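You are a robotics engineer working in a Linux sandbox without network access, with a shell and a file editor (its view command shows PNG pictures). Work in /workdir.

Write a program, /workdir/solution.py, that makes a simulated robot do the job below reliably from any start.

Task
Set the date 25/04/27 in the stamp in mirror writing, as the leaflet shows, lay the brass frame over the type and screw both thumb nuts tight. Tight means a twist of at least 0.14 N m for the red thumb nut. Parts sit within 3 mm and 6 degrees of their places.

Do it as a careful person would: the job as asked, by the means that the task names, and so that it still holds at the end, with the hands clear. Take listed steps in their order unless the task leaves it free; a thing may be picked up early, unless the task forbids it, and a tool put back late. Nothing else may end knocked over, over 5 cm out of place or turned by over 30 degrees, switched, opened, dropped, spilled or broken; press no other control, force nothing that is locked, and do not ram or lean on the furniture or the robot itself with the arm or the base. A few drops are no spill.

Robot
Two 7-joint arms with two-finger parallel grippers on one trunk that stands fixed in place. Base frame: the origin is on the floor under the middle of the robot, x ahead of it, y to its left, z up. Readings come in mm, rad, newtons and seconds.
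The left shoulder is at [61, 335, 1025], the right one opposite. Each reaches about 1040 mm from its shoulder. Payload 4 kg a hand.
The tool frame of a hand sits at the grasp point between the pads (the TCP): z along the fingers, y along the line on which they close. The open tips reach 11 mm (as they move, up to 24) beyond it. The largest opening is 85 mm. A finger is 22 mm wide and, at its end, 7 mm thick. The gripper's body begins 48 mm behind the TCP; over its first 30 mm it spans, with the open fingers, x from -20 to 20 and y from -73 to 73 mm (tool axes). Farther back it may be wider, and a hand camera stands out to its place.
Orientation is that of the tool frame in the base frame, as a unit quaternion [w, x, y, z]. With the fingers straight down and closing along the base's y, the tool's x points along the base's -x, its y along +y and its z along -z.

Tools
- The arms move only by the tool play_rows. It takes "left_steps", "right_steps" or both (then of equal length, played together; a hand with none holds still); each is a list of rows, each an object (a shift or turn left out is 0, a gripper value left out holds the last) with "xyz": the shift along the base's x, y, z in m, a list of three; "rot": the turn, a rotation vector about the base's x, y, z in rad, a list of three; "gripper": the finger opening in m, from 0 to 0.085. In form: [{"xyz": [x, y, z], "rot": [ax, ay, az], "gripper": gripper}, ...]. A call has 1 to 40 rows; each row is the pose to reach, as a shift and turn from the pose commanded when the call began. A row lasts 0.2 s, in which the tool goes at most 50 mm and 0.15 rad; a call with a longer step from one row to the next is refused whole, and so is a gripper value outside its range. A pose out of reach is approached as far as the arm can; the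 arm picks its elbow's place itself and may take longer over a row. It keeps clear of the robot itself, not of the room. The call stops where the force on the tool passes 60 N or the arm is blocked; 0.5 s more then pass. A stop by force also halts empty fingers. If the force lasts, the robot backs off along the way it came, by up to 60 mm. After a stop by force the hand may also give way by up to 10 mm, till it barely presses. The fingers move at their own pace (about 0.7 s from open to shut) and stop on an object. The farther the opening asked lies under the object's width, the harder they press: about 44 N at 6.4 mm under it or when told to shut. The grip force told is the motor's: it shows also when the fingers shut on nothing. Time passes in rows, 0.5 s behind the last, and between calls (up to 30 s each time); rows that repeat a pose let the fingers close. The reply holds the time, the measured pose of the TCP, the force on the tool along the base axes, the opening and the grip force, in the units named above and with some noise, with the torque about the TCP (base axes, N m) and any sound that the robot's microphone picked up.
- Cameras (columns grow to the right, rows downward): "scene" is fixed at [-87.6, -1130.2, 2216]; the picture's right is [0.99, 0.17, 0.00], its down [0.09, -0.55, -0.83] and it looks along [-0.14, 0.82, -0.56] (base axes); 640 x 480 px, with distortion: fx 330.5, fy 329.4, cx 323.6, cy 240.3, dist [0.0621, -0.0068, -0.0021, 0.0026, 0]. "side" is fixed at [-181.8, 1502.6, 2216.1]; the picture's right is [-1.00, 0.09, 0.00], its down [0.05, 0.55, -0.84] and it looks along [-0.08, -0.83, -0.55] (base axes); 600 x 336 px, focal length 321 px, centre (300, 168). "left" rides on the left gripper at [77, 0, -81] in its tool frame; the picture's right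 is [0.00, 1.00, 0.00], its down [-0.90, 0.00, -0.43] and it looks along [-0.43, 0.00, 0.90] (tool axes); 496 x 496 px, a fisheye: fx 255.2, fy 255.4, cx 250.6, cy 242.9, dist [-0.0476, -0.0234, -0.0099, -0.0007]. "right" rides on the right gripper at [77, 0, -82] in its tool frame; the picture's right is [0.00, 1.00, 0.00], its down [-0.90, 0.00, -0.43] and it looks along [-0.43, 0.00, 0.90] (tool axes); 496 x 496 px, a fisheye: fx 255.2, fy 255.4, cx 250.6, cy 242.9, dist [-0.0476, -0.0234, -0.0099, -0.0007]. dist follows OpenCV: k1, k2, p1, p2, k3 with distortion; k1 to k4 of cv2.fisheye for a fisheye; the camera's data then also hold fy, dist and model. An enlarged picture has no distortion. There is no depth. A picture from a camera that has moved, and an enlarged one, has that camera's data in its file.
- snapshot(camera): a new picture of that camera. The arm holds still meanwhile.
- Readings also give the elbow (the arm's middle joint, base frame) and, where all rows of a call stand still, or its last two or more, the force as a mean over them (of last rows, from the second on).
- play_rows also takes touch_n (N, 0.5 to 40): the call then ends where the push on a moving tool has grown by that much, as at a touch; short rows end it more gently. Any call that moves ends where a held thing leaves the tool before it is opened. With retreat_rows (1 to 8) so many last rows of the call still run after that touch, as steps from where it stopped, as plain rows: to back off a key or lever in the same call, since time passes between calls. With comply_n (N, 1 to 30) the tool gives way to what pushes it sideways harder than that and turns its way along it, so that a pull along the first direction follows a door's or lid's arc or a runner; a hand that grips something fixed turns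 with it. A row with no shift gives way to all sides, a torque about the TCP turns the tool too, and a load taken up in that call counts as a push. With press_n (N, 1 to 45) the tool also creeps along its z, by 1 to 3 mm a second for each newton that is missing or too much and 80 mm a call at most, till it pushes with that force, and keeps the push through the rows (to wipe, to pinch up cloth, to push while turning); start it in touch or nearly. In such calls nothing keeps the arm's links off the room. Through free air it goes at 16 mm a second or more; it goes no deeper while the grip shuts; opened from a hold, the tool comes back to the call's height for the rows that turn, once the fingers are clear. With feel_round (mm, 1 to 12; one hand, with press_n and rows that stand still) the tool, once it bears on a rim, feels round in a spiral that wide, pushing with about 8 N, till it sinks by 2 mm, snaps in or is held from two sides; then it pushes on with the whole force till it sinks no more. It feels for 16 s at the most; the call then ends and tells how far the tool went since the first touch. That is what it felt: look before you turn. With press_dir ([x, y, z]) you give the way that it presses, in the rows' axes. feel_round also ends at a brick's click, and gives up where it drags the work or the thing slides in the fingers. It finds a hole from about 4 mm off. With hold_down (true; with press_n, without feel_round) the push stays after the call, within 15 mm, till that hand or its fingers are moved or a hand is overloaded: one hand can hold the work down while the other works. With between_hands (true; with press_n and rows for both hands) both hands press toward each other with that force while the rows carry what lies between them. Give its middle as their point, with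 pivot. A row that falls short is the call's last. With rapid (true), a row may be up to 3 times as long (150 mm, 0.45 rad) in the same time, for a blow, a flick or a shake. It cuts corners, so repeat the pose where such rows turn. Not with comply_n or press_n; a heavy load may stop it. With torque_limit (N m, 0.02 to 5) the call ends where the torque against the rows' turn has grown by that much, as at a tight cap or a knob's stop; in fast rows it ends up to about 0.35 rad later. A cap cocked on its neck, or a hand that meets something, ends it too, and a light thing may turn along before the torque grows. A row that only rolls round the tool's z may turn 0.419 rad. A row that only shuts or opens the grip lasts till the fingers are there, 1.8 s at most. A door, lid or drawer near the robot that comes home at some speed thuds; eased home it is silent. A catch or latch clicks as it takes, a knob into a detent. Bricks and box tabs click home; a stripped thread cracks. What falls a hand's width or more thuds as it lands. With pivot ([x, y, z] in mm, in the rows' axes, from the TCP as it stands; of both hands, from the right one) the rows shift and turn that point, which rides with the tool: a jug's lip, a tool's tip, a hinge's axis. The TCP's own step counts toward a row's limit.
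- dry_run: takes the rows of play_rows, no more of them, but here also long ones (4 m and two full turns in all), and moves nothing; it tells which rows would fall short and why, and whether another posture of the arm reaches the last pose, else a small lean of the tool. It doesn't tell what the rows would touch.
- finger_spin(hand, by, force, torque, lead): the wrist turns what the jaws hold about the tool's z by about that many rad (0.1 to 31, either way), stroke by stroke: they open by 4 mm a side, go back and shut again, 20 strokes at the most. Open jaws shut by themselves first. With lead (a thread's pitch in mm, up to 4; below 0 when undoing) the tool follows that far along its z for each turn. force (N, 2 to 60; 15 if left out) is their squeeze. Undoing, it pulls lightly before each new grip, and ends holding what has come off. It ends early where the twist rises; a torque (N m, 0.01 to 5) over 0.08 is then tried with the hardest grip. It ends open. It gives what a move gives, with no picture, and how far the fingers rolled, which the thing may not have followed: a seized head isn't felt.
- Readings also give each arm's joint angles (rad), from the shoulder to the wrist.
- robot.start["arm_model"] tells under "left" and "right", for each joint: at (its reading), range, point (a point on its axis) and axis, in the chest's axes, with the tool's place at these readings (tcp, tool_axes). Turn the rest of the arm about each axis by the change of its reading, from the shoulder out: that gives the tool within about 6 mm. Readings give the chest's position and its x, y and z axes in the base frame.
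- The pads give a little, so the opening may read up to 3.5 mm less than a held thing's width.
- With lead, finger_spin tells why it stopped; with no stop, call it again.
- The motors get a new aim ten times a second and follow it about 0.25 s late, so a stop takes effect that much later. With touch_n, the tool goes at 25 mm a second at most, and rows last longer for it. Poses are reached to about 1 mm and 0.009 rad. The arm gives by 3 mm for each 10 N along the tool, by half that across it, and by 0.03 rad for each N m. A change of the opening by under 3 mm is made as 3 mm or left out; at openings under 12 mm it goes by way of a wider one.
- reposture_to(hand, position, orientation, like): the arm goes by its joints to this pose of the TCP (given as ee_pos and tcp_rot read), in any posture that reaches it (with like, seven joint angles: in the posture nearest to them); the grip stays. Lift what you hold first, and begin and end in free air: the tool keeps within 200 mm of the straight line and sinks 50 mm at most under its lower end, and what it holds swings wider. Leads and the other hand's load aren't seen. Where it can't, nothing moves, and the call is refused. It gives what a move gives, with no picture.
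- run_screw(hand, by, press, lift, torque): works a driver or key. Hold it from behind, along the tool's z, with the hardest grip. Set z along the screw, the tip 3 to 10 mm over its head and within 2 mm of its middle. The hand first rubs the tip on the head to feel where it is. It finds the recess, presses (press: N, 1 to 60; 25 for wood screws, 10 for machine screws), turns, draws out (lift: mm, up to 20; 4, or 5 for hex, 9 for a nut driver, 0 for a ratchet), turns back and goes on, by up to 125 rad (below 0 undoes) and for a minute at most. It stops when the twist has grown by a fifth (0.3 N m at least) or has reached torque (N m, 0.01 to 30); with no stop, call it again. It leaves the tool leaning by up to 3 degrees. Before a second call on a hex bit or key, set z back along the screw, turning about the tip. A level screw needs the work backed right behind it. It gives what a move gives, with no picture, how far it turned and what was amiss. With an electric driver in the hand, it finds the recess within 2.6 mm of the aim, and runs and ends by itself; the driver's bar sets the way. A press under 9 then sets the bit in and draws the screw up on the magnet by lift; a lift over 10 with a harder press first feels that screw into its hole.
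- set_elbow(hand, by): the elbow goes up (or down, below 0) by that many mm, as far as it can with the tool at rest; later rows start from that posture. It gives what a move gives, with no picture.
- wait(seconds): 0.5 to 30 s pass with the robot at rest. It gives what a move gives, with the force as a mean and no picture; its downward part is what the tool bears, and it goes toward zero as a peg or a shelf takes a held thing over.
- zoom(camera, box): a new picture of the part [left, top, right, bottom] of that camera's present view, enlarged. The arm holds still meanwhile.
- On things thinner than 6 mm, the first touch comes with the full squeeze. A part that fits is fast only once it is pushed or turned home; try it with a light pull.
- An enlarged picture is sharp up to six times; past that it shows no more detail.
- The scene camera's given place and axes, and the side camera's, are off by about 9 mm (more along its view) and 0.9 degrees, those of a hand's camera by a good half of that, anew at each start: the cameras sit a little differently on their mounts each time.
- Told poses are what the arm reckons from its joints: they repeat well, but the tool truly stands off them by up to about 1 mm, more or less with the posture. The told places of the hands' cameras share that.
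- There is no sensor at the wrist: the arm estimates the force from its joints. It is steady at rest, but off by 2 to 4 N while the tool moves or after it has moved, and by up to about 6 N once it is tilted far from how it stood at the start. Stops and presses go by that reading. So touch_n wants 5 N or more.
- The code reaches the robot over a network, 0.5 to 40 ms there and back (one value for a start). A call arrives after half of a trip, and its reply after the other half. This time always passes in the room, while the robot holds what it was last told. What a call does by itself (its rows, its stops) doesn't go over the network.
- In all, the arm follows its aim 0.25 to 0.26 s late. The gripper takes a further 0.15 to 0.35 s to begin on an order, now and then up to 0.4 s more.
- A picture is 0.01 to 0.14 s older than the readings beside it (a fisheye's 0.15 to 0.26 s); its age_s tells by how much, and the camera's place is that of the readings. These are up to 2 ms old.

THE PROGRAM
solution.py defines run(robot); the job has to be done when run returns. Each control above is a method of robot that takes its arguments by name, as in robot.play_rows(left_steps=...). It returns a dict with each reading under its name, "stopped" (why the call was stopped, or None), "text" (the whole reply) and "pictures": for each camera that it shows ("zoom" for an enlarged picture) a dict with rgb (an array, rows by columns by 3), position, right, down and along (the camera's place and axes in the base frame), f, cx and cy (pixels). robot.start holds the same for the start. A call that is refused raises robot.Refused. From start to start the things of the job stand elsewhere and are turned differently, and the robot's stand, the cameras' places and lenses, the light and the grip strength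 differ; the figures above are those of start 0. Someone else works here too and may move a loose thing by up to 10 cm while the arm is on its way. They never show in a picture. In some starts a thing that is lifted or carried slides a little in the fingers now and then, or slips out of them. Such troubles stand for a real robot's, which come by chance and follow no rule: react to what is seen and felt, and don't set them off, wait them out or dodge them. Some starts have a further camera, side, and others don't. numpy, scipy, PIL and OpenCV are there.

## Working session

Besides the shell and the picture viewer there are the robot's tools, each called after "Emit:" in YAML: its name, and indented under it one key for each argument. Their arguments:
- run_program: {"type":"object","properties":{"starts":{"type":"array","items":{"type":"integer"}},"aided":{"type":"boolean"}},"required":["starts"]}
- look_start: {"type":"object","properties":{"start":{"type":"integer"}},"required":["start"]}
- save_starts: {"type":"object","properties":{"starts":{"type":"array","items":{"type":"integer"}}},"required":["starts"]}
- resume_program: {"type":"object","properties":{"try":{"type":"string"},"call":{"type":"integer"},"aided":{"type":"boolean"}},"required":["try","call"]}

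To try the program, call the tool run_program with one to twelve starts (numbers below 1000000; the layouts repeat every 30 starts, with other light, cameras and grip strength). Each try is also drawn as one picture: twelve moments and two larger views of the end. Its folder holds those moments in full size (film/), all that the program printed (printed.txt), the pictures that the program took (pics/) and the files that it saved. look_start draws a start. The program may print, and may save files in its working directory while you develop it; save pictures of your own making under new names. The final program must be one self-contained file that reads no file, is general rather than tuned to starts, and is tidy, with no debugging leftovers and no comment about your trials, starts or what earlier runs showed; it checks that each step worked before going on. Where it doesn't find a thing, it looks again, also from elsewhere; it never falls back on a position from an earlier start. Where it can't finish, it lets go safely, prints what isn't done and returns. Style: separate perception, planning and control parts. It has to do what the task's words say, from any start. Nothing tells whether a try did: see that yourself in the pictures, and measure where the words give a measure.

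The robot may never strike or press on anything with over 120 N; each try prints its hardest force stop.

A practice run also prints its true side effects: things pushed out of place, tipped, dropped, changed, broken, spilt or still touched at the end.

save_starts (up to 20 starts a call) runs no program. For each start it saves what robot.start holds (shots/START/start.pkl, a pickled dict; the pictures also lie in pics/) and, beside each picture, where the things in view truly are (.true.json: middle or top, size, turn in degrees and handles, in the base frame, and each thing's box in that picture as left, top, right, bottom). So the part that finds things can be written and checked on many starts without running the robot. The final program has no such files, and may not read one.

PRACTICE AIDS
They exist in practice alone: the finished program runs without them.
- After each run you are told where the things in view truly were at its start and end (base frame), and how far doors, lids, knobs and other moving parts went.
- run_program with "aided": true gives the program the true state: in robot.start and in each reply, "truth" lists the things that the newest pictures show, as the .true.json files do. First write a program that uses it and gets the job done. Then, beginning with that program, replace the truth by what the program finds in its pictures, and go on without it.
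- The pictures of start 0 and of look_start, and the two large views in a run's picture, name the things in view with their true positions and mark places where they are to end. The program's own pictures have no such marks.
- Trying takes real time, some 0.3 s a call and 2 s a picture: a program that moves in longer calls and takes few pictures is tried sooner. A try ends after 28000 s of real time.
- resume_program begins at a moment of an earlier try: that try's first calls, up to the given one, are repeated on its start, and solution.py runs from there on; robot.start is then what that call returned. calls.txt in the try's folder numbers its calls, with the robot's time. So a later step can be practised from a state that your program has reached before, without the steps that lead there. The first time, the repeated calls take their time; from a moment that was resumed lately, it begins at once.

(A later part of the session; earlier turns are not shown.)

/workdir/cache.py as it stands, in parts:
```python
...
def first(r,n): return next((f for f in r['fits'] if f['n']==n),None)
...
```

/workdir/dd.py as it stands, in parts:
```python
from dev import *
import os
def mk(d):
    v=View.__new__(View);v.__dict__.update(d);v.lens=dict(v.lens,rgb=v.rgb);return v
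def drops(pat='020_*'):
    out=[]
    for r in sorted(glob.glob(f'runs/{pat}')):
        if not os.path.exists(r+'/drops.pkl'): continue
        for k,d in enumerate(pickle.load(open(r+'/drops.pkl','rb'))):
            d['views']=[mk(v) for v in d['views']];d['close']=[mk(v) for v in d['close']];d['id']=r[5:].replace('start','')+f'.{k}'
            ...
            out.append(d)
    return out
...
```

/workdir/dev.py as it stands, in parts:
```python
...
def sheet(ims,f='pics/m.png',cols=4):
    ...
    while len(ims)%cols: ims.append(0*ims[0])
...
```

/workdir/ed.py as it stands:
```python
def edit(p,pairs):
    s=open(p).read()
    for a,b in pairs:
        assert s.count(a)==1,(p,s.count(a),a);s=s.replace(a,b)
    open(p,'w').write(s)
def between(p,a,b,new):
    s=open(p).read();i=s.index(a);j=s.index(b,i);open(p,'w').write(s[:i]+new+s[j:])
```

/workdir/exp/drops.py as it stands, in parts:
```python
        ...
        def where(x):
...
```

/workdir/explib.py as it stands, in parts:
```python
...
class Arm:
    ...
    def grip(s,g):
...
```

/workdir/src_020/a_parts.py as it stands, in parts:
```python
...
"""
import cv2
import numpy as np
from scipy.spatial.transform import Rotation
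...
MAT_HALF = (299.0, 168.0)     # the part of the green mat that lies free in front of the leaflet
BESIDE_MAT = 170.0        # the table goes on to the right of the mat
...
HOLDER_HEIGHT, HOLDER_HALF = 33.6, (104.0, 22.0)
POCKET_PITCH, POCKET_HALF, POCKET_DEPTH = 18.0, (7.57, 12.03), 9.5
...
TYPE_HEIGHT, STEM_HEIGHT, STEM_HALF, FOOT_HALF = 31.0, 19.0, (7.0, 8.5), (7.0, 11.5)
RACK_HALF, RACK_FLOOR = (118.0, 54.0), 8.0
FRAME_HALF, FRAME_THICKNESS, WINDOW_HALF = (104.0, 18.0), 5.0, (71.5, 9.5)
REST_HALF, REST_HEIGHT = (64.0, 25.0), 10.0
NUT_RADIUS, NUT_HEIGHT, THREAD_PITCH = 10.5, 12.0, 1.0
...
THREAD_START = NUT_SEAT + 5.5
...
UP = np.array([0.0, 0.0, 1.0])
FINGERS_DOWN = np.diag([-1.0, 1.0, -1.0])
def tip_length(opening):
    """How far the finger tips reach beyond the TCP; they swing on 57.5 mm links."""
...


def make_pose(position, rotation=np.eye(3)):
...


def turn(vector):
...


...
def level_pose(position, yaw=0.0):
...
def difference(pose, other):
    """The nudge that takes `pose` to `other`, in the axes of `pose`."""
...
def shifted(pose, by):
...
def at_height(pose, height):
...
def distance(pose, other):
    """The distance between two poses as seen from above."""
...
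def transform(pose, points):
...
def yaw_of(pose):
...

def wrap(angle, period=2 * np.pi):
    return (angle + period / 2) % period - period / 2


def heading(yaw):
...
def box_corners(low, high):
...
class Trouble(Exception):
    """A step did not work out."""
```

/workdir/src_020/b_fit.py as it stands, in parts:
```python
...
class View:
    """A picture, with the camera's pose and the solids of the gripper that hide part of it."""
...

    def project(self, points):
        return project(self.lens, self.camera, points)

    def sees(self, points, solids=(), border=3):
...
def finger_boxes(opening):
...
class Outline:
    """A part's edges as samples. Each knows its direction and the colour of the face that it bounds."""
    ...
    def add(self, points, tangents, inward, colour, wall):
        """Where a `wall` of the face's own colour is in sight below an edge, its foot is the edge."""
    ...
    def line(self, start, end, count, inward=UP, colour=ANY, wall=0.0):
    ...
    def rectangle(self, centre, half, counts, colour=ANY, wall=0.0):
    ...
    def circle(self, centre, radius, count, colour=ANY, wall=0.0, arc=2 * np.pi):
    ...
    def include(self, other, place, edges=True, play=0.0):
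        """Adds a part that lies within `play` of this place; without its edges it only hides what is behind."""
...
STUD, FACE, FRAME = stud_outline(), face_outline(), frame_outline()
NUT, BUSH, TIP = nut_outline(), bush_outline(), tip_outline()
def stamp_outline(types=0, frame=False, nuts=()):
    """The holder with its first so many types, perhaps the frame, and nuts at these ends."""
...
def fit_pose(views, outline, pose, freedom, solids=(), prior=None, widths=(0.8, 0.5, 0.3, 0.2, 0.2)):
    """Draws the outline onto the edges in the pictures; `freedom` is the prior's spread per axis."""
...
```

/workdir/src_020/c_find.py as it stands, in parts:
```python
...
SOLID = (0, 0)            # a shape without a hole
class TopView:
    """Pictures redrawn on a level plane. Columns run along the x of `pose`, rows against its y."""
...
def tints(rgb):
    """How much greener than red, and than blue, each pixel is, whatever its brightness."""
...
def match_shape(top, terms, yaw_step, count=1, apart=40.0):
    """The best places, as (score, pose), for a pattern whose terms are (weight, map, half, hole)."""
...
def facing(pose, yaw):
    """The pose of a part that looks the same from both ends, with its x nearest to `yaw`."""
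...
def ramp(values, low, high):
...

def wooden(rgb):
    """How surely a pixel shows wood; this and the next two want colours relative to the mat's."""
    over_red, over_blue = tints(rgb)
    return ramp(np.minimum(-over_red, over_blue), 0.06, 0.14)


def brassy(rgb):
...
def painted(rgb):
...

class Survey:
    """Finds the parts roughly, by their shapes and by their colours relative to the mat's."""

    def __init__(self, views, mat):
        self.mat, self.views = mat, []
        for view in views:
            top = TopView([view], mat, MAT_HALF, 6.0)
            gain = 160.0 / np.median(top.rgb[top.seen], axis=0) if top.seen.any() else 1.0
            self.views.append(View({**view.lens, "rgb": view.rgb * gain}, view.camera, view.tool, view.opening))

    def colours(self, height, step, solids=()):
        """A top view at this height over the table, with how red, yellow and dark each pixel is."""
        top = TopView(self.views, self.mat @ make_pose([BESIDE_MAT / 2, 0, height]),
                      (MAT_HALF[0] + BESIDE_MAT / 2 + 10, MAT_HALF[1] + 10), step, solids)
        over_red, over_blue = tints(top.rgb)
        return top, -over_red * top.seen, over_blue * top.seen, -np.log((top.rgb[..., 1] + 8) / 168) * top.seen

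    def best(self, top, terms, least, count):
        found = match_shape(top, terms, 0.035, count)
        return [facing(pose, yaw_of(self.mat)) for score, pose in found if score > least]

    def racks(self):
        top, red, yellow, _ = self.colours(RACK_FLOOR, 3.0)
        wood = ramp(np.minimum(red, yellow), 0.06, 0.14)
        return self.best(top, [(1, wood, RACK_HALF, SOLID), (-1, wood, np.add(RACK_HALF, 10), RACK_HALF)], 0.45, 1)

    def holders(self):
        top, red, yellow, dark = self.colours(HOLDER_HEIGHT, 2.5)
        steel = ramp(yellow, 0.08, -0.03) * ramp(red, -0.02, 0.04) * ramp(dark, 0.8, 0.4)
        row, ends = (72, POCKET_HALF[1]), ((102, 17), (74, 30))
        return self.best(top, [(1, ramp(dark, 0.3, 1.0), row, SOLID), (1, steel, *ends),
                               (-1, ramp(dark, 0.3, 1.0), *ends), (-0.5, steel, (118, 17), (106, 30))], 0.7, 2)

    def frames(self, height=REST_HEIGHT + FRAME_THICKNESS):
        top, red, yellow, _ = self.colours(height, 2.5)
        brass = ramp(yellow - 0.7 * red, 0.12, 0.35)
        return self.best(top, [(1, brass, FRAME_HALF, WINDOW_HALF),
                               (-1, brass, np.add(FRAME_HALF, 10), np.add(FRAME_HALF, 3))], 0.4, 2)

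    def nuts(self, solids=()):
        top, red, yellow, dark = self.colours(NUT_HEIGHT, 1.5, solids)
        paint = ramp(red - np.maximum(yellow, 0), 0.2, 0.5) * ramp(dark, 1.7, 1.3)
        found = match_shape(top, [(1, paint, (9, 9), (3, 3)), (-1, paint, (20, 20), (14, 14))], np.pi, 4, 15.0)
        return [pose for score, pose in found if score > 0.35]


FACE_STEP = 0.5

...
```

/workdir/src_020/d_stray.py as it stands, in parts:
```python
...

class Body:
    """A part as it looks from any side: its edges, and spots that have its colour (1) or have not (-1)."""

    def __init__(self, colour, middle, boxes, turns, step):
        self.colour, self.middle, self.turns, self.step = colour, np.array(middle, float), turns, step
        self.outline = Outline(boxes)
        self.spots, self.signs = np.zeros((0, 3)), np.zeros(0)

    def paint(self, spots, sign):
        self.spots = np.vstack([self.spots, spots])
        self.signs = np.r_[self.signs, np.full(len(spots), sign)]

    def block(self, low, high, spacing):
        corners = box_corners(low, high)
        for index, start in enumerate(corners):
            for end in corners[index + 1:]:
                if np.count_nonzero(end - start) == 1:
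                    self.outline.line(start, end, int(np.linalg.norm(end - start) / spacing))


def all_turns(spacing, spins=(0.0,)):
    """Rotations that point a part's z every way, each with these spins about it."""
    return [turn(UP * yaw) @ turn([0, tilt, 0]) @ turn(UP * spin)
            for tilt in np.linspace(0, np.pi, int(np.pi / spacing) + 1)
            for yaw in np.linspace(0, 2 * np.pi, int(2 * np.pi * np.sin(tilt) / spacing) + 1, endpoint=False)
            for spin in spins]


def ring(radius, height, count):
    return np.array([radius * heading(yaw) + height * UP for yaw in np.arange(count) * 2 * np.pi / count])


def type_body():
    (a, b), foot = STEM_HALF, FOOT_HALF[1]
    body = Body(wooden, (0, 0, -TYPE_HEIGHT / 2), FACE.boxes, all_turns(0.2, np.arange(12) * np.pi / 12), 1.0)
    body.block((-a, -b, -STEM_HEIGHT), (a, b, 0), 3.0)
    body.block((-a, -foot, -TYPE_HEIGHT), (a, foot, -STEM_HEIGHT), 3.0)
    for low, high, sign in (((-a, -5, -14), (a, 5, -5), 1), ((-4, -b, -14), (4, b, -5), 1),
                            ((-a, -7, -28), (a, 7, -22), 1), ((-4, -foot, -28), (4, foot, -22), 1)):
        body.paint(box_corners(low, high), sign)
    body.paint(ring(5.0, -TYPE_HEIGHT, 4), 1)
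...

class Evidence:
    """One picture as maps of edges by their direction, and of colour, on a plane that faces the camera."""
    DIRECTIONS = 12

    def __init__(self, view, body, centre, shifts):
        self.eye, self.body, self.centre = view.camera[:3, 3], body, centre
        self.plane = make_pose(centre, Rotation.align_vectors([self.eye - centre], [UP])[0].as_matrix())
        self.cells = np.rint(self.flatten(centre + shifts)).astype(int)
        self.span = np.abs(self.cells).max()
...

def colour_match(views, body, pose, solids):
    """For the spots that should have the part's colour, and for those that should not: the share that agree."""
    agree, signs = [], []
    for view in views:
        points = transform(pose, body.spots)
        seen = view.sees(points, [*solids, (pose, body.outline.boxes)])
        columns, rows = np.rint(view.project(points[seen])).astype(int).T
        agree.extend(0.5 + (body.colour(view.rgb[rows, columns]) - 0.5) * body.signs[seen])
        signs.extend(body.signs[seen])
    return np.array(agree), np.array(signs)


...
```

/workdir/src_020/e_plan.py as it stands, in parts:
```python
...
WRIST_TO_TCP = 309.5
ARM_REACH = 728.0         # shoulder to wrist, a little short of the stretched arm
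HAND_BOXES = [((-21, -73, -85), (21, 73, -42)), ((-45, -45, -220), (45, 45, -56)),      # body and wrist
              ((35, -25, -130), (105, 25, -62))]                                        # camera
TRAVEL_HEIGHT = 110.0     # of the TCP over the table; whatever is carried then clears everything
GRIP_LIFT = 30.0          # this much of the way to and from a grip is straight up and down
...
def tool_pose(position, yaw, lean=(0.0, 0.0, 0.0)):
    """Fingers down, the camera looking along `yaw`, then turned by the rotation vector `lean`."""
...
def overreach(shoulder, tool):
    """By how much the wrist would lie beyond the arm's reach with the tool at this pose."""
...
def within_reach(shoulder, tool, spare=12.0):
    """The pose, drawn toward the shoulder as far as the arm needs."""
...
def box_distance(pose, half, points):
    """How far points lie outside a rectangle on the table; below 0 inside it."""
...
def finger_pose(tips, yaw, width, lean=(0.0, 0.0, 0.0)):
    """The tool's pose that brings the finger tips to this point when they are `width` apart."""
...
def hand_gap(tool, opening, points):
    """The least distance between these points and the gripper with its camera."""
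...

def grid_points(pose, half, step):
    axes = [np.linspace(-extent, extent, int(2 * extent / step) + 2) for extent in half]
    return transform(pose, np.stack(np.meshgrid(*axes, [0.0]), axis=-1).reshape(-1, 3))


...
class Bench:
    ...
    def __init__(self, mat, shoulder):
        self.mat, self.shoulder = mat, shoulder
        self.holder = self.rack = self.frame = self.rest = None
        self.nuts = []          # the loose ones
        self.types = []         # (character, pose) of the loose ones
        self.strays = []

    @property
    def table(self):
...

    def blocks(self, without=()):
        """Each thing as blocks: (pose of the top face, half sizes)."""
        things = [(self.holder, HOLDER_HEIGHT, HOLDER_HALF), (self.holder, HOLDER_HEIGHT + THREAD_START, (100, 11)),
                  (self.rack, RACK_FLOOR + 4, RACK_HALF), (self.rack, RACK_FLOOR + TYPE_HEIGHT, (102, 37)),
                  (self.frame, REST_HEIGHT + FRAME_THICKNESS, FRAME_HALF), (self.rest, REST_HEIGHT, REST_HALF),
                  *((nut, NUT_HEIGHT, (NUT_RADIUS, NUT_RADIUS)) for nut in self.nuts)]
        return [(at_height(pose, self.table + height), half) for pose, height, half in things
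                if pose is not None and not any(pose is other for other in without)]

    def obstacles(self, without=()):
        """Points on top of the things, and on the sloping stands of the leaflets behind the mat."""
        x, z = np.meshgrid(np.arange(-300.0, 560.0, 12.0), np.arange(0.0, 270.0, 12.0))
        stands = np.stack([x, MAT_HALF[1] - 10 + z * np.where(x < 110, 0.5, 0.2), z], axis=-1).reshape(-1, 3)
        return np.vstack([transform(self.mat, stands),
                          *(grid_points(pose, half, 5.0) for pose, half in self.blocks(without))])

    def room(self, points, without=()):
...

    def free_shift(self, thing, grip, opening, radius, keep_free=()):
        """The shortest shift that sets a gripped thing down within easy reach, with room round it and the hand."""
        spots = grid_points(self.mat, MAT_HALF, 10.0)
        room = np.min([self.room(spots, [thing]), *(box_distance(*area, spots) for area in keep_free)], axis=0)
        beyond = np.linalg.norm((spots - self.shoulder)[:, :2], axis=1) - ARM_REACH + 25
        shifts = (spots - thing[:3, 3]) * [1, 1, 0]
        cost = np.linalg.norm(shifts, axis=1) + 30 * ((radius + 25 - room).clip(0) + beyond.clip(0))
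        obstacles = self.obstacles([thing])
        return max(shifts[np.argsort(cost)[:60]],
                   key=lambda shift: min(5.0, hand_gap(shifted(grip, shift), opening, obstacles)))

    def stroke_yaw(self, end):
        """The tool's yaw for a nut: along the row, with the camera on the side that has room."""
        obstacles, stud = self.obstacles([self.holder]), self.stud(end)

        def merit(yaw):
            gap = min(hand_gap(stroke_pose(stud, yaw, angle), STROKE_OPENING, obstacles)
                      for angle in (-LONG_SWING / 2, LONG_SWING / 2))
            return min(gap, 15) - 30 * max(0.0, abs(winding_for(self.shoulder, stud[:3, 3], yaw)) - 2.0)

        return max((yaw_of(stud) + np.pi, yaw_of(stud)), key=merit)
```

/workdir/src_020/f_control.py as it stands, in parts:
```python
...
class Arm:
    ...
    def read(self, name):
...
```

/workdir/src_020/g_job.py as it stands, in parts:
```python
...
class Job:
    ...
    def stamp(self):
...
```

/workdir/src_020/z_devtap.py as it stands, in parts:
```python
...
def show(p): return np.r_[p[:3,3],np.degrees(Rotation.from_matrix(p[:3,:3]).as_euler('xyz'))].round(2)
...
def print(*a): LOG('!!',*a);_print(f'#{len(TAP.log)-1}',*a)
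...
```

```bash
cd /workdir && python3 - <<'E'
from ed import *
edit('src/a_parts.py',[('''def wrap(angle''','''def tilt_of(pose):
    return np.arccos(np.clip(pose[2, 2], -1, 1))


def wrap(angle'''),
('''import cv2
''','''from itertools import product

import cv2
''')])

between('src/c_find.py','class Survey:','FACE_STEP = 0.5','''class Survey:
    """Finds the parts roughly, by their shapes and by their colours relative to the mat's."""

    def __init__(self, views, mat):
        tops = [TopView([view], mat, MAT_HALF, 6.0) for view in views]
        gains = [160.0 / np.median(top.rgb[top.seen], axis=0) if top.seen.any() else np.ones(3) for top in tops]
        self.mat, self.gain = mat, np.median(gains, axis=0)
        self.views = [view.tinted(gain) for view, gain in zip(views, gains)]

    def top(self, height, step, solids=()):
        return TopView(self.views, self.mat @ make_pose([BESIDE_MAT / 2, 0, height]),
                       (MAT_HALF[0] + BESIDE_MAT / 2 + 10, MAT_HALF[1] + 10), step, solids)

    def best(self, top, terms, least, count):
        found = match_shape(top, terms, 0.035, count)
        return [facing(pose, yaw_of(self.mat)) for score, pose in found if score > least]

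    def racks(self):
        top = self.top(RACK_FLOOR, 3.0)
        wood = wooden(top.rgb)
        return self.best(top, [(1, wood, RACK_HALF, SOLID), (-1, wood, np.add(RACK_HALF, 10), RACK_HALF)], 0.45, 1)

    def holders(self):
        top = self.top(HOLDER_HEIGHT, 2.5)
        (over_red, over_blue), dark = tints(top.rgb), darkness(top.rgb) * top.seen
        steel = ramp(over_blue, 0.08, -0.03) * ramp(over_red, 0.02, -0.04) * ramp(dark, 0.8, 0.4)
        row, ends = (72, POCKET_HALF[1]), ((102, 17), (74, 30))
        return self.best(top, [(1, ramp(dark, 0.3, 1.0), row, SOLID), (1, steel, *ends),
                               (-1, ramp(dark, 0.3, 1.0), *ends), (-0.5, steel, (118, 17), (106, 30))], 0.7, 2)

    def frames(self, height=REST_HEIGHT + FRAME_THICKNESS, least=0.4):
        top = self.top(height, 2.5)
        brass = brassy(top.rgb)
        return self.best(top, [(1, brass, FRAME_HALF, WINDOW_HALF),
                               (-1, brass, np.add(FRAME_HALF, 10), np.add(FRAME_HALF, 3))], least, 2)

    def nuts(self, solids=()):
        top = self.top(NUT_HEIGHT, 1.5, solids)
        paint = painted(top.rgb) * ramp(darkness(top.rgb), 1.7, 1.3)
        found = match_shape(top, [(1, paint, (9, 9), (3, 3)), (-1, paint, (20, 20), (14, 14))], np.pi, 4, 15.0)
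        return [pose for score, pose in found if score > 0.35]

    def wooden_lumps(self, solids):
        """Small wooden things on the table, other than these solids."""
        grown = [(pose, [(np.subtract(low, 4), np.add(high, 4)) for low, high in boxes]) for pose, boxes in solids]
        top = self.top(12.0, 1.5, grown)
        wood = wooden(top.rgb) * ramp(darkness(top.rgb), 1.5, 1.1)
        found = match_shape(top, [(1, wood, (7, 7), SOLID), (-3, wood, (32, 32), (26, 26))], np.pi, 3, 25.0)
        return [pose for score, pose in found if score > 0.3]


''')
edit('src/c_find.py',[('''def wooden(rgb):
    """How surely a pixel shows wood; this and the next two want colours relative to the mat's."""
''','''# These four want colours that are balanced so that the mat is mid grey.
def darkness(rgb):
    return -np.log((rgb[..., 1] + 8) / 168)


def wooden(rgb):
''')])
edit('src/b_fit.py',[('''    def project(self, points):
        return project(self.lens''','''    def tinted(self, gain):
        return View({**self.lens, "rgb": self.rgb * gain}, self.camera, self.tool, self.opening)

    def project(self, points):
        return project(self.lens''')])

between('src/d_stray.py','class Body:','class Evidence:','''class Body:
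    """A part as it looks from any side: its edges, and spots that have its colour (1) or have not (-1).

    `turns` are the rotations to try in a search, `step` is the search's grain and `half` its field of view.
    `holds` are the ways to take the part, as (middle of the grip, closing direction, width).
    """

    def __init__(self, colour, height, boxes, turns, step, half, holds):
        self.colour, self.middle, self.outline = colour, -height / 2 * UP, Outline(boxes)
        self.turns, self.step, self.half, self.holds = turns, step, half, holds
        self.spots, self.signs = np.zeros((0, 3)), np.zeros(0)

    def paint(self, sign, *groups):
        spots = np.vstack(groups)
        self.spots, self.signs = np.vstack([self.spots, spots]), np.r_[self.signs, np.full(len(spots), sign)]

    def block(self, low, high):
        for start, end in combinations(box_corners(low, high), 2):
            if np.count_nonzero(end - start) == 1:
                self.outline.line(start, end, int(np.linalg.norm(end - start) / 3))


def all_turns(spins):
    """Rotations that point a part's z every way, each with these spins about it."""
    return [turn(UP * yaw) @ turn([0, tilt, 0]) @ turn(UP * spin) for tilt in np.linspace(0, np.pi, 16)
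            for yaw in np.linspace(0, 2 * np.pi, int(31 * np.sin(tilt)) + 1, endpoint=False) for spin in spins]


def ring(radius, height, count):
    return np.array([radius * heading(yaw) + height * UP for yaw in np.arange(count) * 2 * np.pi / count])


def type_body():
    (a, b), foot, (x, y, z) = STEM_HALF, FOOT_HALF[1], np.eye(3)
    holds = [(-8 * z, y, 2 * b), (-11 * z, x, 2 * a), (-15 * z, z, TYPE_HEIGHT + 1)]
    body = Body(wooden, TYPE_HEIGHT, FACE.boxes, all_turns(np.arange(12) * np.pi / 12), 1.0, (40, 40), holds)
    body.block((-a, -b, -STEM_HEIGHT), (a, b, 0))
    body.block((-a, -foot, -TYPE_HEIGHT), (a, foot, -STEM_HEIGHT))
    body.paint(1, box_corners((-a, -5, -14), (a, 5, -5)), box_corners((-4, -b, -14), (4, b, -5)),
               box_corners((-a, -7, -28), (a, 7, -22)), box_corners((-4, -foot, -28), (4, foot, -22)),
               ring(5.0, -TYPE_HEIGHT, 4))
    body.paint(-1, ring(3.0, 0, 4), ring(6.0, 0, 8))
    return body


def nut_body():
    holds = [(-NUT_HEIGHT / 2 * UP, heading(yaw), 2 * NUT_RADIUS) for yaw in np.arange(8) * np.pi / 8]
    body = Body(painted, NUT_HEIGHT, NUT.boxes, all_turns([0.0]), 0.7, (36, 36), holds)
    for radius, height, count in ((10.4, -0.5, 24), (10.4, 0.4 - NUT_HEIGHT, 24), (5.2, 0, 12), (3.3, 0, 8),
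                                  (3.5, -NUT_HEIGHT, 8)):
        body.outline.circle((0, 0, height), radius, count)
    body.paint(1, ring(8.0, 0, 8), ring(10.4, -3, 10), ring(10.4, -9, 10), ring(8.0, -NUT_HEIGHT, 8),
               ring(4.6, -NUT_HEIGHT, 12))
    body.paint(-1, ring(4.3, 0, 12))
    return body


def frame_body():
    """The frame is long and flat: it lies near level, and its heading is known roughly beforehand."""
    turns = [turn(UP * yaw) @ turn([0, pitch, 0]) @ turn([roll, 0, 0]) for yaw in np.linspace(-0.16, 0.16, 9)
             for pitch in np.linspace(-0.4, 0.4, 17) for roll in np.linspace(-0.8, 0.8, 9)]
    holds = [(np.array([x, 0, -2.5]), np.array([0, 1, 0]), 2 * FRAME_HALF[1]) for x in (0, -25, 25)]
    body = Body(brassy, FRAME_THICKNESS, [], turns, 1.5, (125, 45), holds)
    body.outline.include(FRAME, np.eye(4))
    body.outline.rectangle((0, 0, 0.3 - FRAME_THICKNESS), (103.7, 17.75), (20, 4))
    body.paint(1, [(x, y, 0) for x in np.linspace(-96, 96, 16) for y in (-14, 14)])
    return body


TYPE_BODY, NUT_BODY, FRAME_BODY = type_body(), nut_body(), frame_body()


''')
s=open('src/d_stray.py').read();s=s[:s.index('def colour_match')]+'''def colour_match(views, body, pose, solids=()):
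    """How well each visible spot agrees with the pictures, from -1 to 1; first those of the part's colour."""
    agreement, signs, points = [], [], transform(pose, body.spots)
    for view in views:
        seen = view.sees(points, [*solids, (pose, body.outline.boxes)])
        columns, rows = np.rint(view.project(points[seen])).astype(int).T
        agreement.extend((2 * body.colour(view.rgb[rows, columns]) - 1) * body.signs[seen])
        signs.extend(body.signs[seen])
    return [np.array(agreement)[np.array(signs) == sign] for sign in (1, -1)]


def rough_poses(views, body, place, taken):
    """The likeliest few poses of a part whose middle lies near this place and away from those `taken`."""
    centre, axes = place[:3, 3], [np.arange(-reach, reach + 0.1, 1.5 * body.step) for reach in (21, 21, 15)]
    shifts = np.stack(np.meshgrid(*axes), axis=-1).reshape(-1, 3) @ place[:3, :3].T
    for other in taken:
        shifts = shifts[np.linalg.norm(centre + shifts - other, axis=1) > 12]
    evidence, guesses, chosen = [Evidence(view, body, centre, shifts) for view in views], [], []
    for rotation in place[:3, :3] @ body.turns:
        pose = make_pose(centre, rotation) @ make_pose(-body.middle)
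        scores = sum(one.scores(pose) for one in evidence)
        guesses.append((scores.max(), shifted(pose, shifts[scores.argmax()])))
    for _, pose in sorted(guesses, key=lambda guess: -guess[0]):
        if len(chosen) < 16 and all(np.linalg.norm(difference(pose, other) / np.repeat([6, 0.4], 3)) > 1
                                    for other in chosen):
            chosen.append(pose)
    return chosen


def find_body(views, body, place, solids, taken):
    """The pose of a part that lies near this place, any way up, or None."""
    found = []
    for guess in rough_poses(views, body, place, taken):
        fit = fit_pose(views, body.outline, guess, np.repeat([5, 0.3], 3), solids,
                       widths=np.array([1.6, 1.3, 1.0, 0.7, 0.5, 0.3, 0.3]) * max(1, body.step))
        own, other = colour_match(views, body, fit.pose, solids)
        if fit.quality > 0.45 and own.sum() > 0.25 * len(own) and (body is NUT_BODY or other.sum() >= 0):
            found.append((fit.count * (fit.quality - 0.4) + own.sum() + other.sum(), fit.pose))
    merit, pose = max(found, key=lambda entry: entry[0], default=(0, None))
    return pose if merit > 70 else None


'''
open('src/d_stray.py','w').write(s)
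edit('src/a_parts.py',[('import product','import combinations, product')])

edit('src/e_plan.py',[('''HAND_BOXES = [((-21, -73, -85), (21, 73, -42)), ((-45, -45, -220), (45, 45, -56)),      # body and wrist
              ((35, -25, -130), (105, 25, -62))]                                        # camera
''','''HAND_BOXES = [((-21, -73, -85), (21, 73, -42)), ((-45, -45, -360), (45, 45, -56)),      # body and wrist
              ((35, -25, -130), (105, 25, -62))]                                        # camera
'''),
('''def grid_points(pose, half, step):''','''def hand_height(tool, opening):
    """The height of the hand's lowest point, less a margin that is wider for its body than for its fingers."""
    boxes, centre, up = np.array(finger_boxes(opening)[:1] + finger_boxes(opening)[3:4] + HAND_BOXES), tool[2, 3], tool[2, :3]
    return (centre + np.minimum(boxes[:, 0] * up, boxes[:, 1] * up).sum(axis=1) - [2.5, 2.5, 8, 8, 8]).min()


def ways_down(body, held, width, table):
    """How a held part can be set on the table, as (cost, its pose over the origin), the best first.

    The hand leans so that the part comes down the right way up, or failing that on its side.
    """
    axis, ways = held[:3, 2] if abs(held[1, 2]) < 0.5 else held[:3, 0], []
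    for quarter in range(4):
        up = turn([0, quarter * np.pi / 2, 0]) @ axis
        lean, uprightness = np.arctan2(up[0], -up[2]), up @ held[:3, 2]
        for short in (0.0, 0.1, 0.2) if abs(lean) < 1.4 and uprightness > -0.5 else ():
            part = make_pose([0, 0, 0], turn([0, lean - np.sign(lean) * short, 0]) @ FINGERS_DOWN @ held[:3, :3])
            part = at_height(part, table - transform(part, body.outline.points)[:, 2].min())
            fall = max(0.0, table - hand_height(part @ np.linalg.inv(held), width))
            if fall < 5:
                ways.append((7 * (1 - uprightness) + 8 * short + abs(lean) + 0.4 * fall, shifted(part, fall * UP)))
    return sorted(ways, key=lambda way: way[0])


def stray_grips(body, pose, table):
    """All grips that stay clear of the table, as (cost, tool's pose, the part's pose in the hand, width)."""
    grips = []
    for (middle, across, width), side, pitch in product(body.holds, (1, -1), np.arange(36) * np.pi / 18):
        along = UP if abs(across[2]) < 0.5 else np.array([1.0, 0, 0])
        axes = np.column_stack([np.cross(side * across, along), side * across, along]) @ turn([0, pitch, 0])
        if pose[2, :3] @ axes[:, 2] > -0.4:
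            continue
        for aside, depth in product((0, -4, 4, -8, 8), (7, 5, 3, 1.5, 0, -1.5)):
            offset = make_pose([aside, 0, depth - tip_length(width)])
            square = make_pose(middle, axes) @ offset
            tools = [(roll, pose @ make_pose(middle, axes @ turn([roll, 0, 0])) @ offset) for roll in (0, 0.25, -0.25)]
            tools = [(roll, tool) for roll, tool in tools if hand_height(tool, width) > table]
            if tools and hand_gap(square, width + 4, body.outline.points) > 1.5:
                held = np.linalg.inv(square)
                grips += [(cost + np.arccos(-tool[2, 2]) + 8 * abs(roll) + 0.1 * abs(aside) + 0.04 * (depth - 7) ** 2,
                           tool, held, width)
                          for cost, _ in ways_down(body, held, width, table)[:1] for roll, tool in tools]
    return sorted(grips, key=lambda grip: grip[0])


def next_grips(body, part):
    """The grips that a part at this pose will want next: a steep one if it lies, else a type's from either end."""
    middle = transform(part, body.middle)
    if tilt_of(part) > 1.0:
        yaw = np.arctan2(part[1, 2], part[0, 2])
        return [finger_pose(middle, yaw, 20.0, heading(yaw + np.pi / 2))]
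    return [finger_pose(middle, yaw_of(part) + spin, 20.0) for spin in (0, np.pi) if body is TYPE_BODY]


def surface_points(solids):
    """Points on the tops and sides of these solids."""
    points = []
    for pose, boxes in solids:
        for low, high in boxes:
            axes = [np.linspace(start, end, int((end - start) / 4) + 2) for start, end in zip(low, high)]
            grid = np.stack(np.meshgrid(*axes, indexing="ij"), axis=-1)
            points += [transform(pose, face.reshape(-1, 3)) for face in (grid[[0, -1]], grid[:, [0, -1]], grid[:, :, -1])]
    return np.vstack(points)


def grid_points(pose, half, step):'''),
('''        self.strays = []
''','''        self.grips_tried = []   # on parts that have fallen
'''),
('''    def blocks(self, without=()):
        """Each thing as blocks: (pose of the top face, half sizes)."""
        things = [(self.holder, HOLDER_HEIGHT, HOLDER_HALF), (self.holder, HOLDER_HEIGHT + THREAD_START, (100, 11)),
                  (self.rack, RACK_FLOOR + 4, RACK_HALF), (self.rack, RACK_FLOOR + TYPE_HEIGHT, (102, 37)),
                  (self.frame, REST_HEIGHT + FRAME_THICKNESS, FRAME_HALF), (self.rest, REST_HEIGHT, REST_HALF),
                  *((nut, NUT_HEIGHT, (NUT_RADIUS, NUT_RADIUS)) for nut in self.nuts)]
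        return''','''    def blocks(self, without=(), laden=True):
        """Each thing as blocks: (pose of the top face, half sizes). Holder and rack count as full if `laden`."""
        things = [(self.holder, HOLDER_HEIGHT, HOLDER_HALF), (self.rack, RACK_FLOOR + 4, RACK_HALF),
                  (self.frame, REST_HEIGHT + FRAME_THICKNESS, FRAME_HALF), (self.rest, REST_HEIGHT, REST_HALF),
                  *((nut, NUT_HEIGHT, (NUT_RADIUS, NUT_RADIUS)) for nut in self.nuts)]
        if laden:
            things += [(self.holder, HOLDER_HEIGHT + THREAD_START, (100, 11)),
                       (self.rack, RACK_FLOOR + TYPE_HEIGHT, (102, 37))]
        return'''),
('''    def obstacles(self, without=()):
        """Points on top of the things, and on the sloping stands of the leaflets behind the mat."""
        x, z = np.meshgrid(np.arange(-300.0, 560.0, 12.0), np.arange(0.0, 270.0, 12.0))
        stands = np.stack([x, MAT_HALF[1] - 10 + z * np.where(x < 110, 0.5, 0.2), z], axis=-1).reshape(-1, 3)
        return np.vstack([transform(self.mat, stands),
                          *(grid_points(pose, half, 5.0) for pose, half in self.blocks(without))])
''','''    def solids(self, stamp):
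        """The things in detail, as (pose, boxes); `stamp` is the outline of the holder with what is on it."""
        return [(self.holder, stamp.boxes), *((pose, FACE.boxes) for _, pose in self.types),
                *((pose, [((-a, -b, self.table - pose[2, 3]), (a, b, 0))]) for pose, (a, b) in self.blocks(laden=False))]

    def leaflets(self):
        """Points on the sloping stands of the leaflets behind the mat."""
        x, z = np.meshgrid(np.arange(-300.0, 560.0, 12.0), np.arange(0.0, 270.0, 12.0))
        return transform(self.mat, np.stack([x, MAT_HALF[1] - 10 + z * np.where(x < 110, 0.5, 0.2), z], -1).reshape(-1, 3))

    def obstacles(self, without=()):
        return np.vstack([self.leaflets(), *(grid_points(pose, half, 5.0) for pose, half in self.blocks(without))])
'''),
])
between('src/e_plan.py','    def free_shift(','    def stroke_yaw','''    def comfortable(self, tool):
        """Whether the arm takes this pose well within its joints' ranges, with a low wrist over the table."""
        wrist = tool[:3, 3] - WRIST_TO_TCP * tool[:3, 2]
        arm = (wrist - self.shoulder) @ tool[:3, :3]
        x, y, z = transform(np.linalg.inv(self.mat), wrist)
        return (overreach(self.shoulder, shifted(tool, GRIP_LIFT * UP)) < -4 and abs(np.arctan2(arm[1], arm[0])) < 2.5
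                and 0.9 < np.arccos(arm[2] / np.linalg.norm(arm)) < 1.9
                and (z > 280 or -MAT_HALF[0] - 40 < x < MAT_HALF[0] + BESIDE_MAT and y > -MAT_HALF[1] - 40))

    def hand_room(self, tools, opening, obstacles):
        """The least gap round the hand at these poses, as far as it matters."""
        if not all(self.comfortable(tool) for tool in tools):
            return -50.0
        return min([5.0] + [hand_gap(tool, opening, obstacles) for tool in tools])

    def free_place(self, body, part, held, opening, keep_free=()):
        """The nearest pose to `part` that is within easy reach, with room round it, the hand and the next grip."""
        spots, spins = grid_points(at_height(self.mat, part[2, 3]), MAT_HALF, 10.0), np.arange(-6, 6) * np.pi / 6
        room = np.min([self.room(spots), *(box_distance(*area, spots) for area in keep_free)], axis=0)
        beyond = np.linalg.norm((spots - self.shoulder)[:, :2], axis=1) - ARM_REACH + 25
        wanted = 25 + np.linalg.norm(transform(part, body.outline.points)[:, :2] - part[:2, 3], axis=1).max()
        cost = np.linalg.norm(spots - part[:3, 3], axis=1) + 30 * ((wanted - room).clip(0) + beyond.clip(0))
        obstacles, best = self.obstacles(), (-np.inf, None)
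        for index in np.argsort(cost[:, None] + 150 * np.abs(spins), axis=None)[:5000]:
            place = make_pose(spots[index // len(spins)], turn(UP * spins[index % len(spins)]) @ part[:3, :3])
            merit = self.hand_room([place @ np.linalg.inv(held)], opening, obstacles)
            if merit == 5:
                merit += (50 + self.hand_room(next_grips(body, place), 30.0, obstacles)) / 55
            best = max(best, (merit, place), key=lambda entry: entry[0])
            if merit == 6:
                break
        return best[1]

    def stray_grip(self, body, pose, solids):
        """The best grip on a fallen part, as (tool's pose, the part's pose in the hand, width); each is given once."""
        obstacles, best = np.vstack([self.leaflets(), surface_points(solids)]), (np.inf, None)
        for cost, tool, held, width in stray_grips(body, pose, self.table):
            if cost - 10 > best[0]:
                break
            if self.comfortable(tool) and all(np.linalg.norm(difference(tool, other) / np.repeat([3, 0.15], 3)) > 1
                                              for other in self.grips_tried):
                gap = min(self.hand_room([tool], width, obstacles),
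                          self.hand_room([tool, tool @ make_pose(-GRIP_LIFT * UP)], width + 10, obstacles))
                if gap > -1 and cost - 2 * gap < best[0]:
                    best = (cost - 2 * gap, (tool, held, width))
        if best[1] is None:
            raise Trouble("there is no room to take the fallen part")
        self.grips_tried.append(best[1][0])
        return best[1]

    def in_order(self, body, pose):
        """Whether a part stands the right way up where it can be taken in the usual way."""
        height, level = pose[2, 3] + 2 * body.middle[2] - self.table, tilt_of(pose) < 0.1
        if body is FRAME_BODY:
            return tilt_of(pose) < 0.03 and abs(height - REST_HEIGHT) < 2 and self.room(pose[:3, 3], [self.rest]) > 20
        if body is TYPE_BODY and self.rack is not None and box_distance(self.rack, RACK_HALF, pose[:3, 3]) < 0:
            return level and abs(height - RACK_FLOOR) < 2
        return (level and abs(height) < 3 and self.room(pose[:3, 3]) > 25
                and self.hand_room(next_grips(body, pose), 30.0, self.obstacles()) > 2)

    def close_poses(self, place):
        """Three poses from which the hand's camera sees a place from different sides."""
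        x, y, _ = transform(np.linalg.inv(self.mat), place[:3, 3])
        return [within_reach(self.shoulder, tool_pose(transform(self.mat, [x + back, min(y, 45) + aside, 115]), yaw_of(self.mat)))
                for back, aside in ((20, 65), (20, -65), (100, 0))]

    def hiding_places(self, near, rack):
        """Places all over the holder, and perhaps the rack, where a fallen part hardly shows from afar."""
        places = [self.holder @ make_pose([x, 0, 16]) for x in np.linspace(-90, 90, 6)]
        if rack and self.rack is not None:
            places += [self.rack @ make_pose([x, y, 16]) for x in np.linspace(-100, 100, 6) for y in (-38, 0, 38)]
        return sorted(places, key=lambda place: distance(place, near))

''')
E
cat > t36.py <<'E'
from dd import *
import time
D=drops(sys.argv[1] if len(sys.argv)>1 else '020_*')
for d in D:
    b=d['bench'];S=Survey(d['views'],b.mat);T=list(d['T'].values())
    ty=[x for x in T if x['name'].endswith(' type')]
    def mk_(x): return level_pose(np.array(x['centre'])+15*UP,np.radians(x['yaw']))
    b.types=[('x',mk_(x)) for x in ty if x['tilt']<3 and x['foot_top_z'][0]==728]
    loose=[x for x in ty if b.room(np.array(x['centre']),[*b.nuts])>-3 or x['centre'][2]<738]
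    b.nuts=[]
    if d['name']=='frame':
        t=[x for x in T if 'clamp' in x['name']][0]
        print(d['id'],'frame',t['centre'],t['yaw'],t['tilt'],[(h,[show(p)[[0,1,5]].round().tolist() for p in S.frames(h,0.25)]) for h in(12,35,55)]);continue
    if d['name']=='nut':
        N=S.nuts([(b.holder, [((-104, -22, -HOLDER_HEIGHT), (104, 22, THREAD_START))])])
        print(d['id'],'nuts',[(x['tilt'],round(min([np.linalg.norm(p[:2,3]-x['centre'][:2]) for p in N]+[999]))) for x in T if 'nut' in x['name']],len(N));continue
    L=S.wooden_lumps(b.solids(stamp_outline(d['types_set'])))
    print(d['id'],'true',[(x['tilt'],round(min([np.linalg.norm(p[:2,3]-x['centre'][:2]) for p in L]+[999]))) for x in loose],'false',[(i,transform(np.linalg.inv(b.mat),p[:3,3])[:2].round().tolist()) for i,p in enumerate(L) if min(np.linalg.norm(p[:2,3]-x['centre'][:2]) for x in ty)>18])
E
python3 t36.py
```

```text
020_0.0 true [] false [(0, [150.0, 104.0]), (1, [-179.0, 48.0])]
020_1.0 true [] false [(0, [121.0, 81.0]), (1, [146.0, -141.0])]
020_1.1 true [(99, 7)] false [(1, [121.0, 81.0]), (2, [146.0, -141.0])]
020_1.2 true [(99, 7)] false [(1, [121.0, 81.0]), (2, [146.0, -141.0])]
020_1.3 true [(99, 5)] false [(1, [121.0, 81.0]), (2, [146.0, -141.0])]
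020_1.4 true [(99, 7)] false [(1, [121.0, 81.0]), (2, [146.0, -141.0])]
020_1.5 nuts [(0, 2), (0, 1)] 2
020_1.6 nuts [(0, 2), (90, 1)] 2
020_1.7 frame [698.0, 238.0, 739.0] -93.0 28 [(12, [[699.0, 239.0, -94.0], [702.0, 282.0, -94.0]]), (35, [[696.0, 239.0, -94.0], [699.0, 287.0, -94.0]]), (55, [[694.0, 247.0, -92.0], [691.0, 207.0, -94.0]])]
020_2.0 true [] false [(0, [130.0, 84.0]), (1, [102.0, -124.0])]
020_3.0 true [(107, 215)] false [(0, [183.0, 41.0]), (1, [-99.0, 68.0])]
020_3.1 true [(107, 215)] false [(0, [183.0, 41.0]), (1, [-99.0, 68.0])]
020_3.2 true [(107, 215), (180, 1)] false [(1, [183.0, 41.0]), (2, [-99.0, 68.0])]
020_3.3 true [(107, 215), (180, 1)] false [(1, [183.0, 41.0]), (2, [-99.0, 68.0])]
020_3.4 true [(107, 215), (180, 0)] false [(1, [-99.0, 68.0]), (2, [183.0, 41.0])]
020_3.5 nuts [(180, 2), (0, 3)] 2
020_3.6 frame [531.0, 380.0, 732.0] -53.0 0 [(12, [[530.0, 379.0, -53.0], [506.0, 411.0, -53.0]]), (35, [[523.0, 386.0, -53.0], [547.0, 354.0, -53.0]]), (55, [[535.0, 363.0, -53.0], [509.0, 400.0, -53.0]])]
020_6.0 true [] false [(0, [120.0, -146.0]), (1, [45.0, -114.0])]
020_6.1 true [(0, 133), (0, 7)] false [(1, [120.0, -146.0]), (2, [45.0, -114.0])]
020_6.2 true [(0, 133), (0, 7)] false [(1, [120.0, -146.0]), (2, [44.0, -116.0])]
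020_6.3 true [(0, 133), (0, 7)] false [(1, [120.0, -146.0]), (2, [44.0, -116.0])]
020_6.4 true [(0, 99), (0, 4), (90, 4), (90, 2)] false []
020_6.5 nuts [(90, 2), (0, 0)] 2
020_6.6 nuts [(90, 2), (180, 1)] 2
020_6.7 frame [511.0, -517.0, 732.0] -168.0 0 [(12, [[512.0, -516.0, -169.0], [553.0, -508.0, -169.0]]), (35, [[509.0, -513.0, -165.0], [553.0, -500.0, -163.0]]), (55, [[510.0, -507.0, -161.0], [466.0, -523.0, -171.0]])]
020_9.0 true [(90, 7)] false [(0, [97.0, 60.0]), (1, [82.0, 15.0])]
020_9.1 true [(90, 149), (99, 7)] false [(1, [97.0, 60.0]), (2, [82.0, 15.0])]
020_9.2 true [(90, 71), (99, 3), (99, 7)] false [(2, [97.0, 60.0])]
020_9.3 true [(90, 71), (99, 3), (99, 7)] false [(2, [97.0, 60.0])]
020_9.4 true [(90, 69), (99, 2), (99, 215), (99, 7)] false [(2, [97.0, 60.0])]
020_9.5 nuts [(0, 4), (90, 2)] 2
020_9.6 frame [646.0, -429.0, 778.0] -154.0 20 [(12, [[655.0, -458.0, -155.0]]), (35, [[651.0, -444.0, -155.0], [612.0, -461.0, -155.0]]), (55, [[648.0, -430.0, -153.0], [604.0, -453.0, -153.0]])]
```

```bash
cd /workdir && python3 - <<'E'
from ed import *
edit('src/c_find.py',[("wood = wooden(top.rgb) * ramp(darkness(top.rgb), 1.5, 1.1)","wood = wooden(top.rgb) * (1 - painted(top.rgb)) * ramp(darkness(top.rgb), 1.5, 1.1)")])
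E
python3 t36.py | grep true; cat > t37.py <<'E'
from dd import *
ims=[]
for d in drops():
    if d['id'] not in('020_3.0','020_9.2','020_6.2'): continue
    b=d['bench'];S=Survey(d['views'],b.mat);T=list(d['T'].values());ty=[x for x in T if x['name'].endswith(' type')]
    b.types=[('x',level_pose(np.array(x['centre'])+15*UP,np.radians(x['yaw']))) for x in ty if x['tilt']<3 and x['foot_top_z'][0]==728]
    grown=[(pose, [(np.subtract(low, 4), np.add(high, 4)) for low, high in boxes]) for pose, boxes in b.solids(stamp_outline(d['types_set']))]
    top=S.top(12.,1.5,grown);w=wooden(top.rgb)*(1-painted(top.rgb))
    ims+=[top.rgb[...,::-1].clip(0,255).astype(np.uint8),np.repeat((w*255).astype(np.uint8)[...,None],3,2)]
sheet(ims,cols=2)
E
python3 t37.py
```

```text
020_0.0 true [] false [(0, [-180.0, 50.0])]
020_1.0 true [] false [(0, [145.0, -140.0]), (1, [120.0, 83.0])]
020_1.1 true [(99, 7)] false [(1, [120.0, 83.0]), (2, [145.0, -141.0])]
020_1.2 true [(99, 7)] false [(1, [120.0, 83.0]), (2, [145.0, -140.0])]
020_1.3 true [(99, 5)] false [(1, [121.0, 82.0]), (2, [146.0, -139.0])]
020_1.4 true [(99, 7)] false [(1, [120.0, 81.0]), (2, [145.0, -140.0])]
020_2.0 true [] false [(0, [100.0, -124.0]), (1, [128.0, 86.0])]
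020_3.0 true [(107, 216)] false [(0, [183.0, 41.0]), (1, [-99.0, 69.0])]
020_3.1 true [(107, 216)] false [(0, [183.0, 42.0]), (1, [-99.0, 69.0])]
020_3.2 true [(107, 216), (180, 1)] false [(1, [183.0, 42.0]), (2, [-99.0, 69.0])]
020_3.3 true [(107, 216), (180, 1)] false [(1, [183.0, 41.0]), (2, [-99.0, 69.0])]
020_3.4 true [(107, 216), (180, 0)] false [(1, [-99.0, 69.0]), (2, [183.0, 41.0])]
020_6.0 true [] false [(0, [43.0, -114.0]), (1, [118.0, -144.0])]
020_6.1 true [(0, 7), (0, 7)] false [(2, [45.0, -114.0])]
020_6.2 true [(0, 7), (0, 7)] false [(2, [45.0, -114.0])]
020_6.3 true [(0, 7), (0, 7)] false [(2, [43.0, -114.0])]
020_6.4 true [(0, 99), (0, 4), (90, 4), (90, 2)] false []
020_9.0 true [(90, 7)] false [(1, [82.0, 15.0]), (2, [97.0, 60.0])]
020_9.1 true [(90, 6), (99, 7)] false [(2, [82.0, 15.0])]
020_9.2 true [(90, 6), (99, 3), (99, 7)] false []
020_9.3 true [(90, 6), (99, 3), (99, 7)] false []
020_9.4 true [(90, 69), (99, 2), (99, 9), (99, 7)] false []
```

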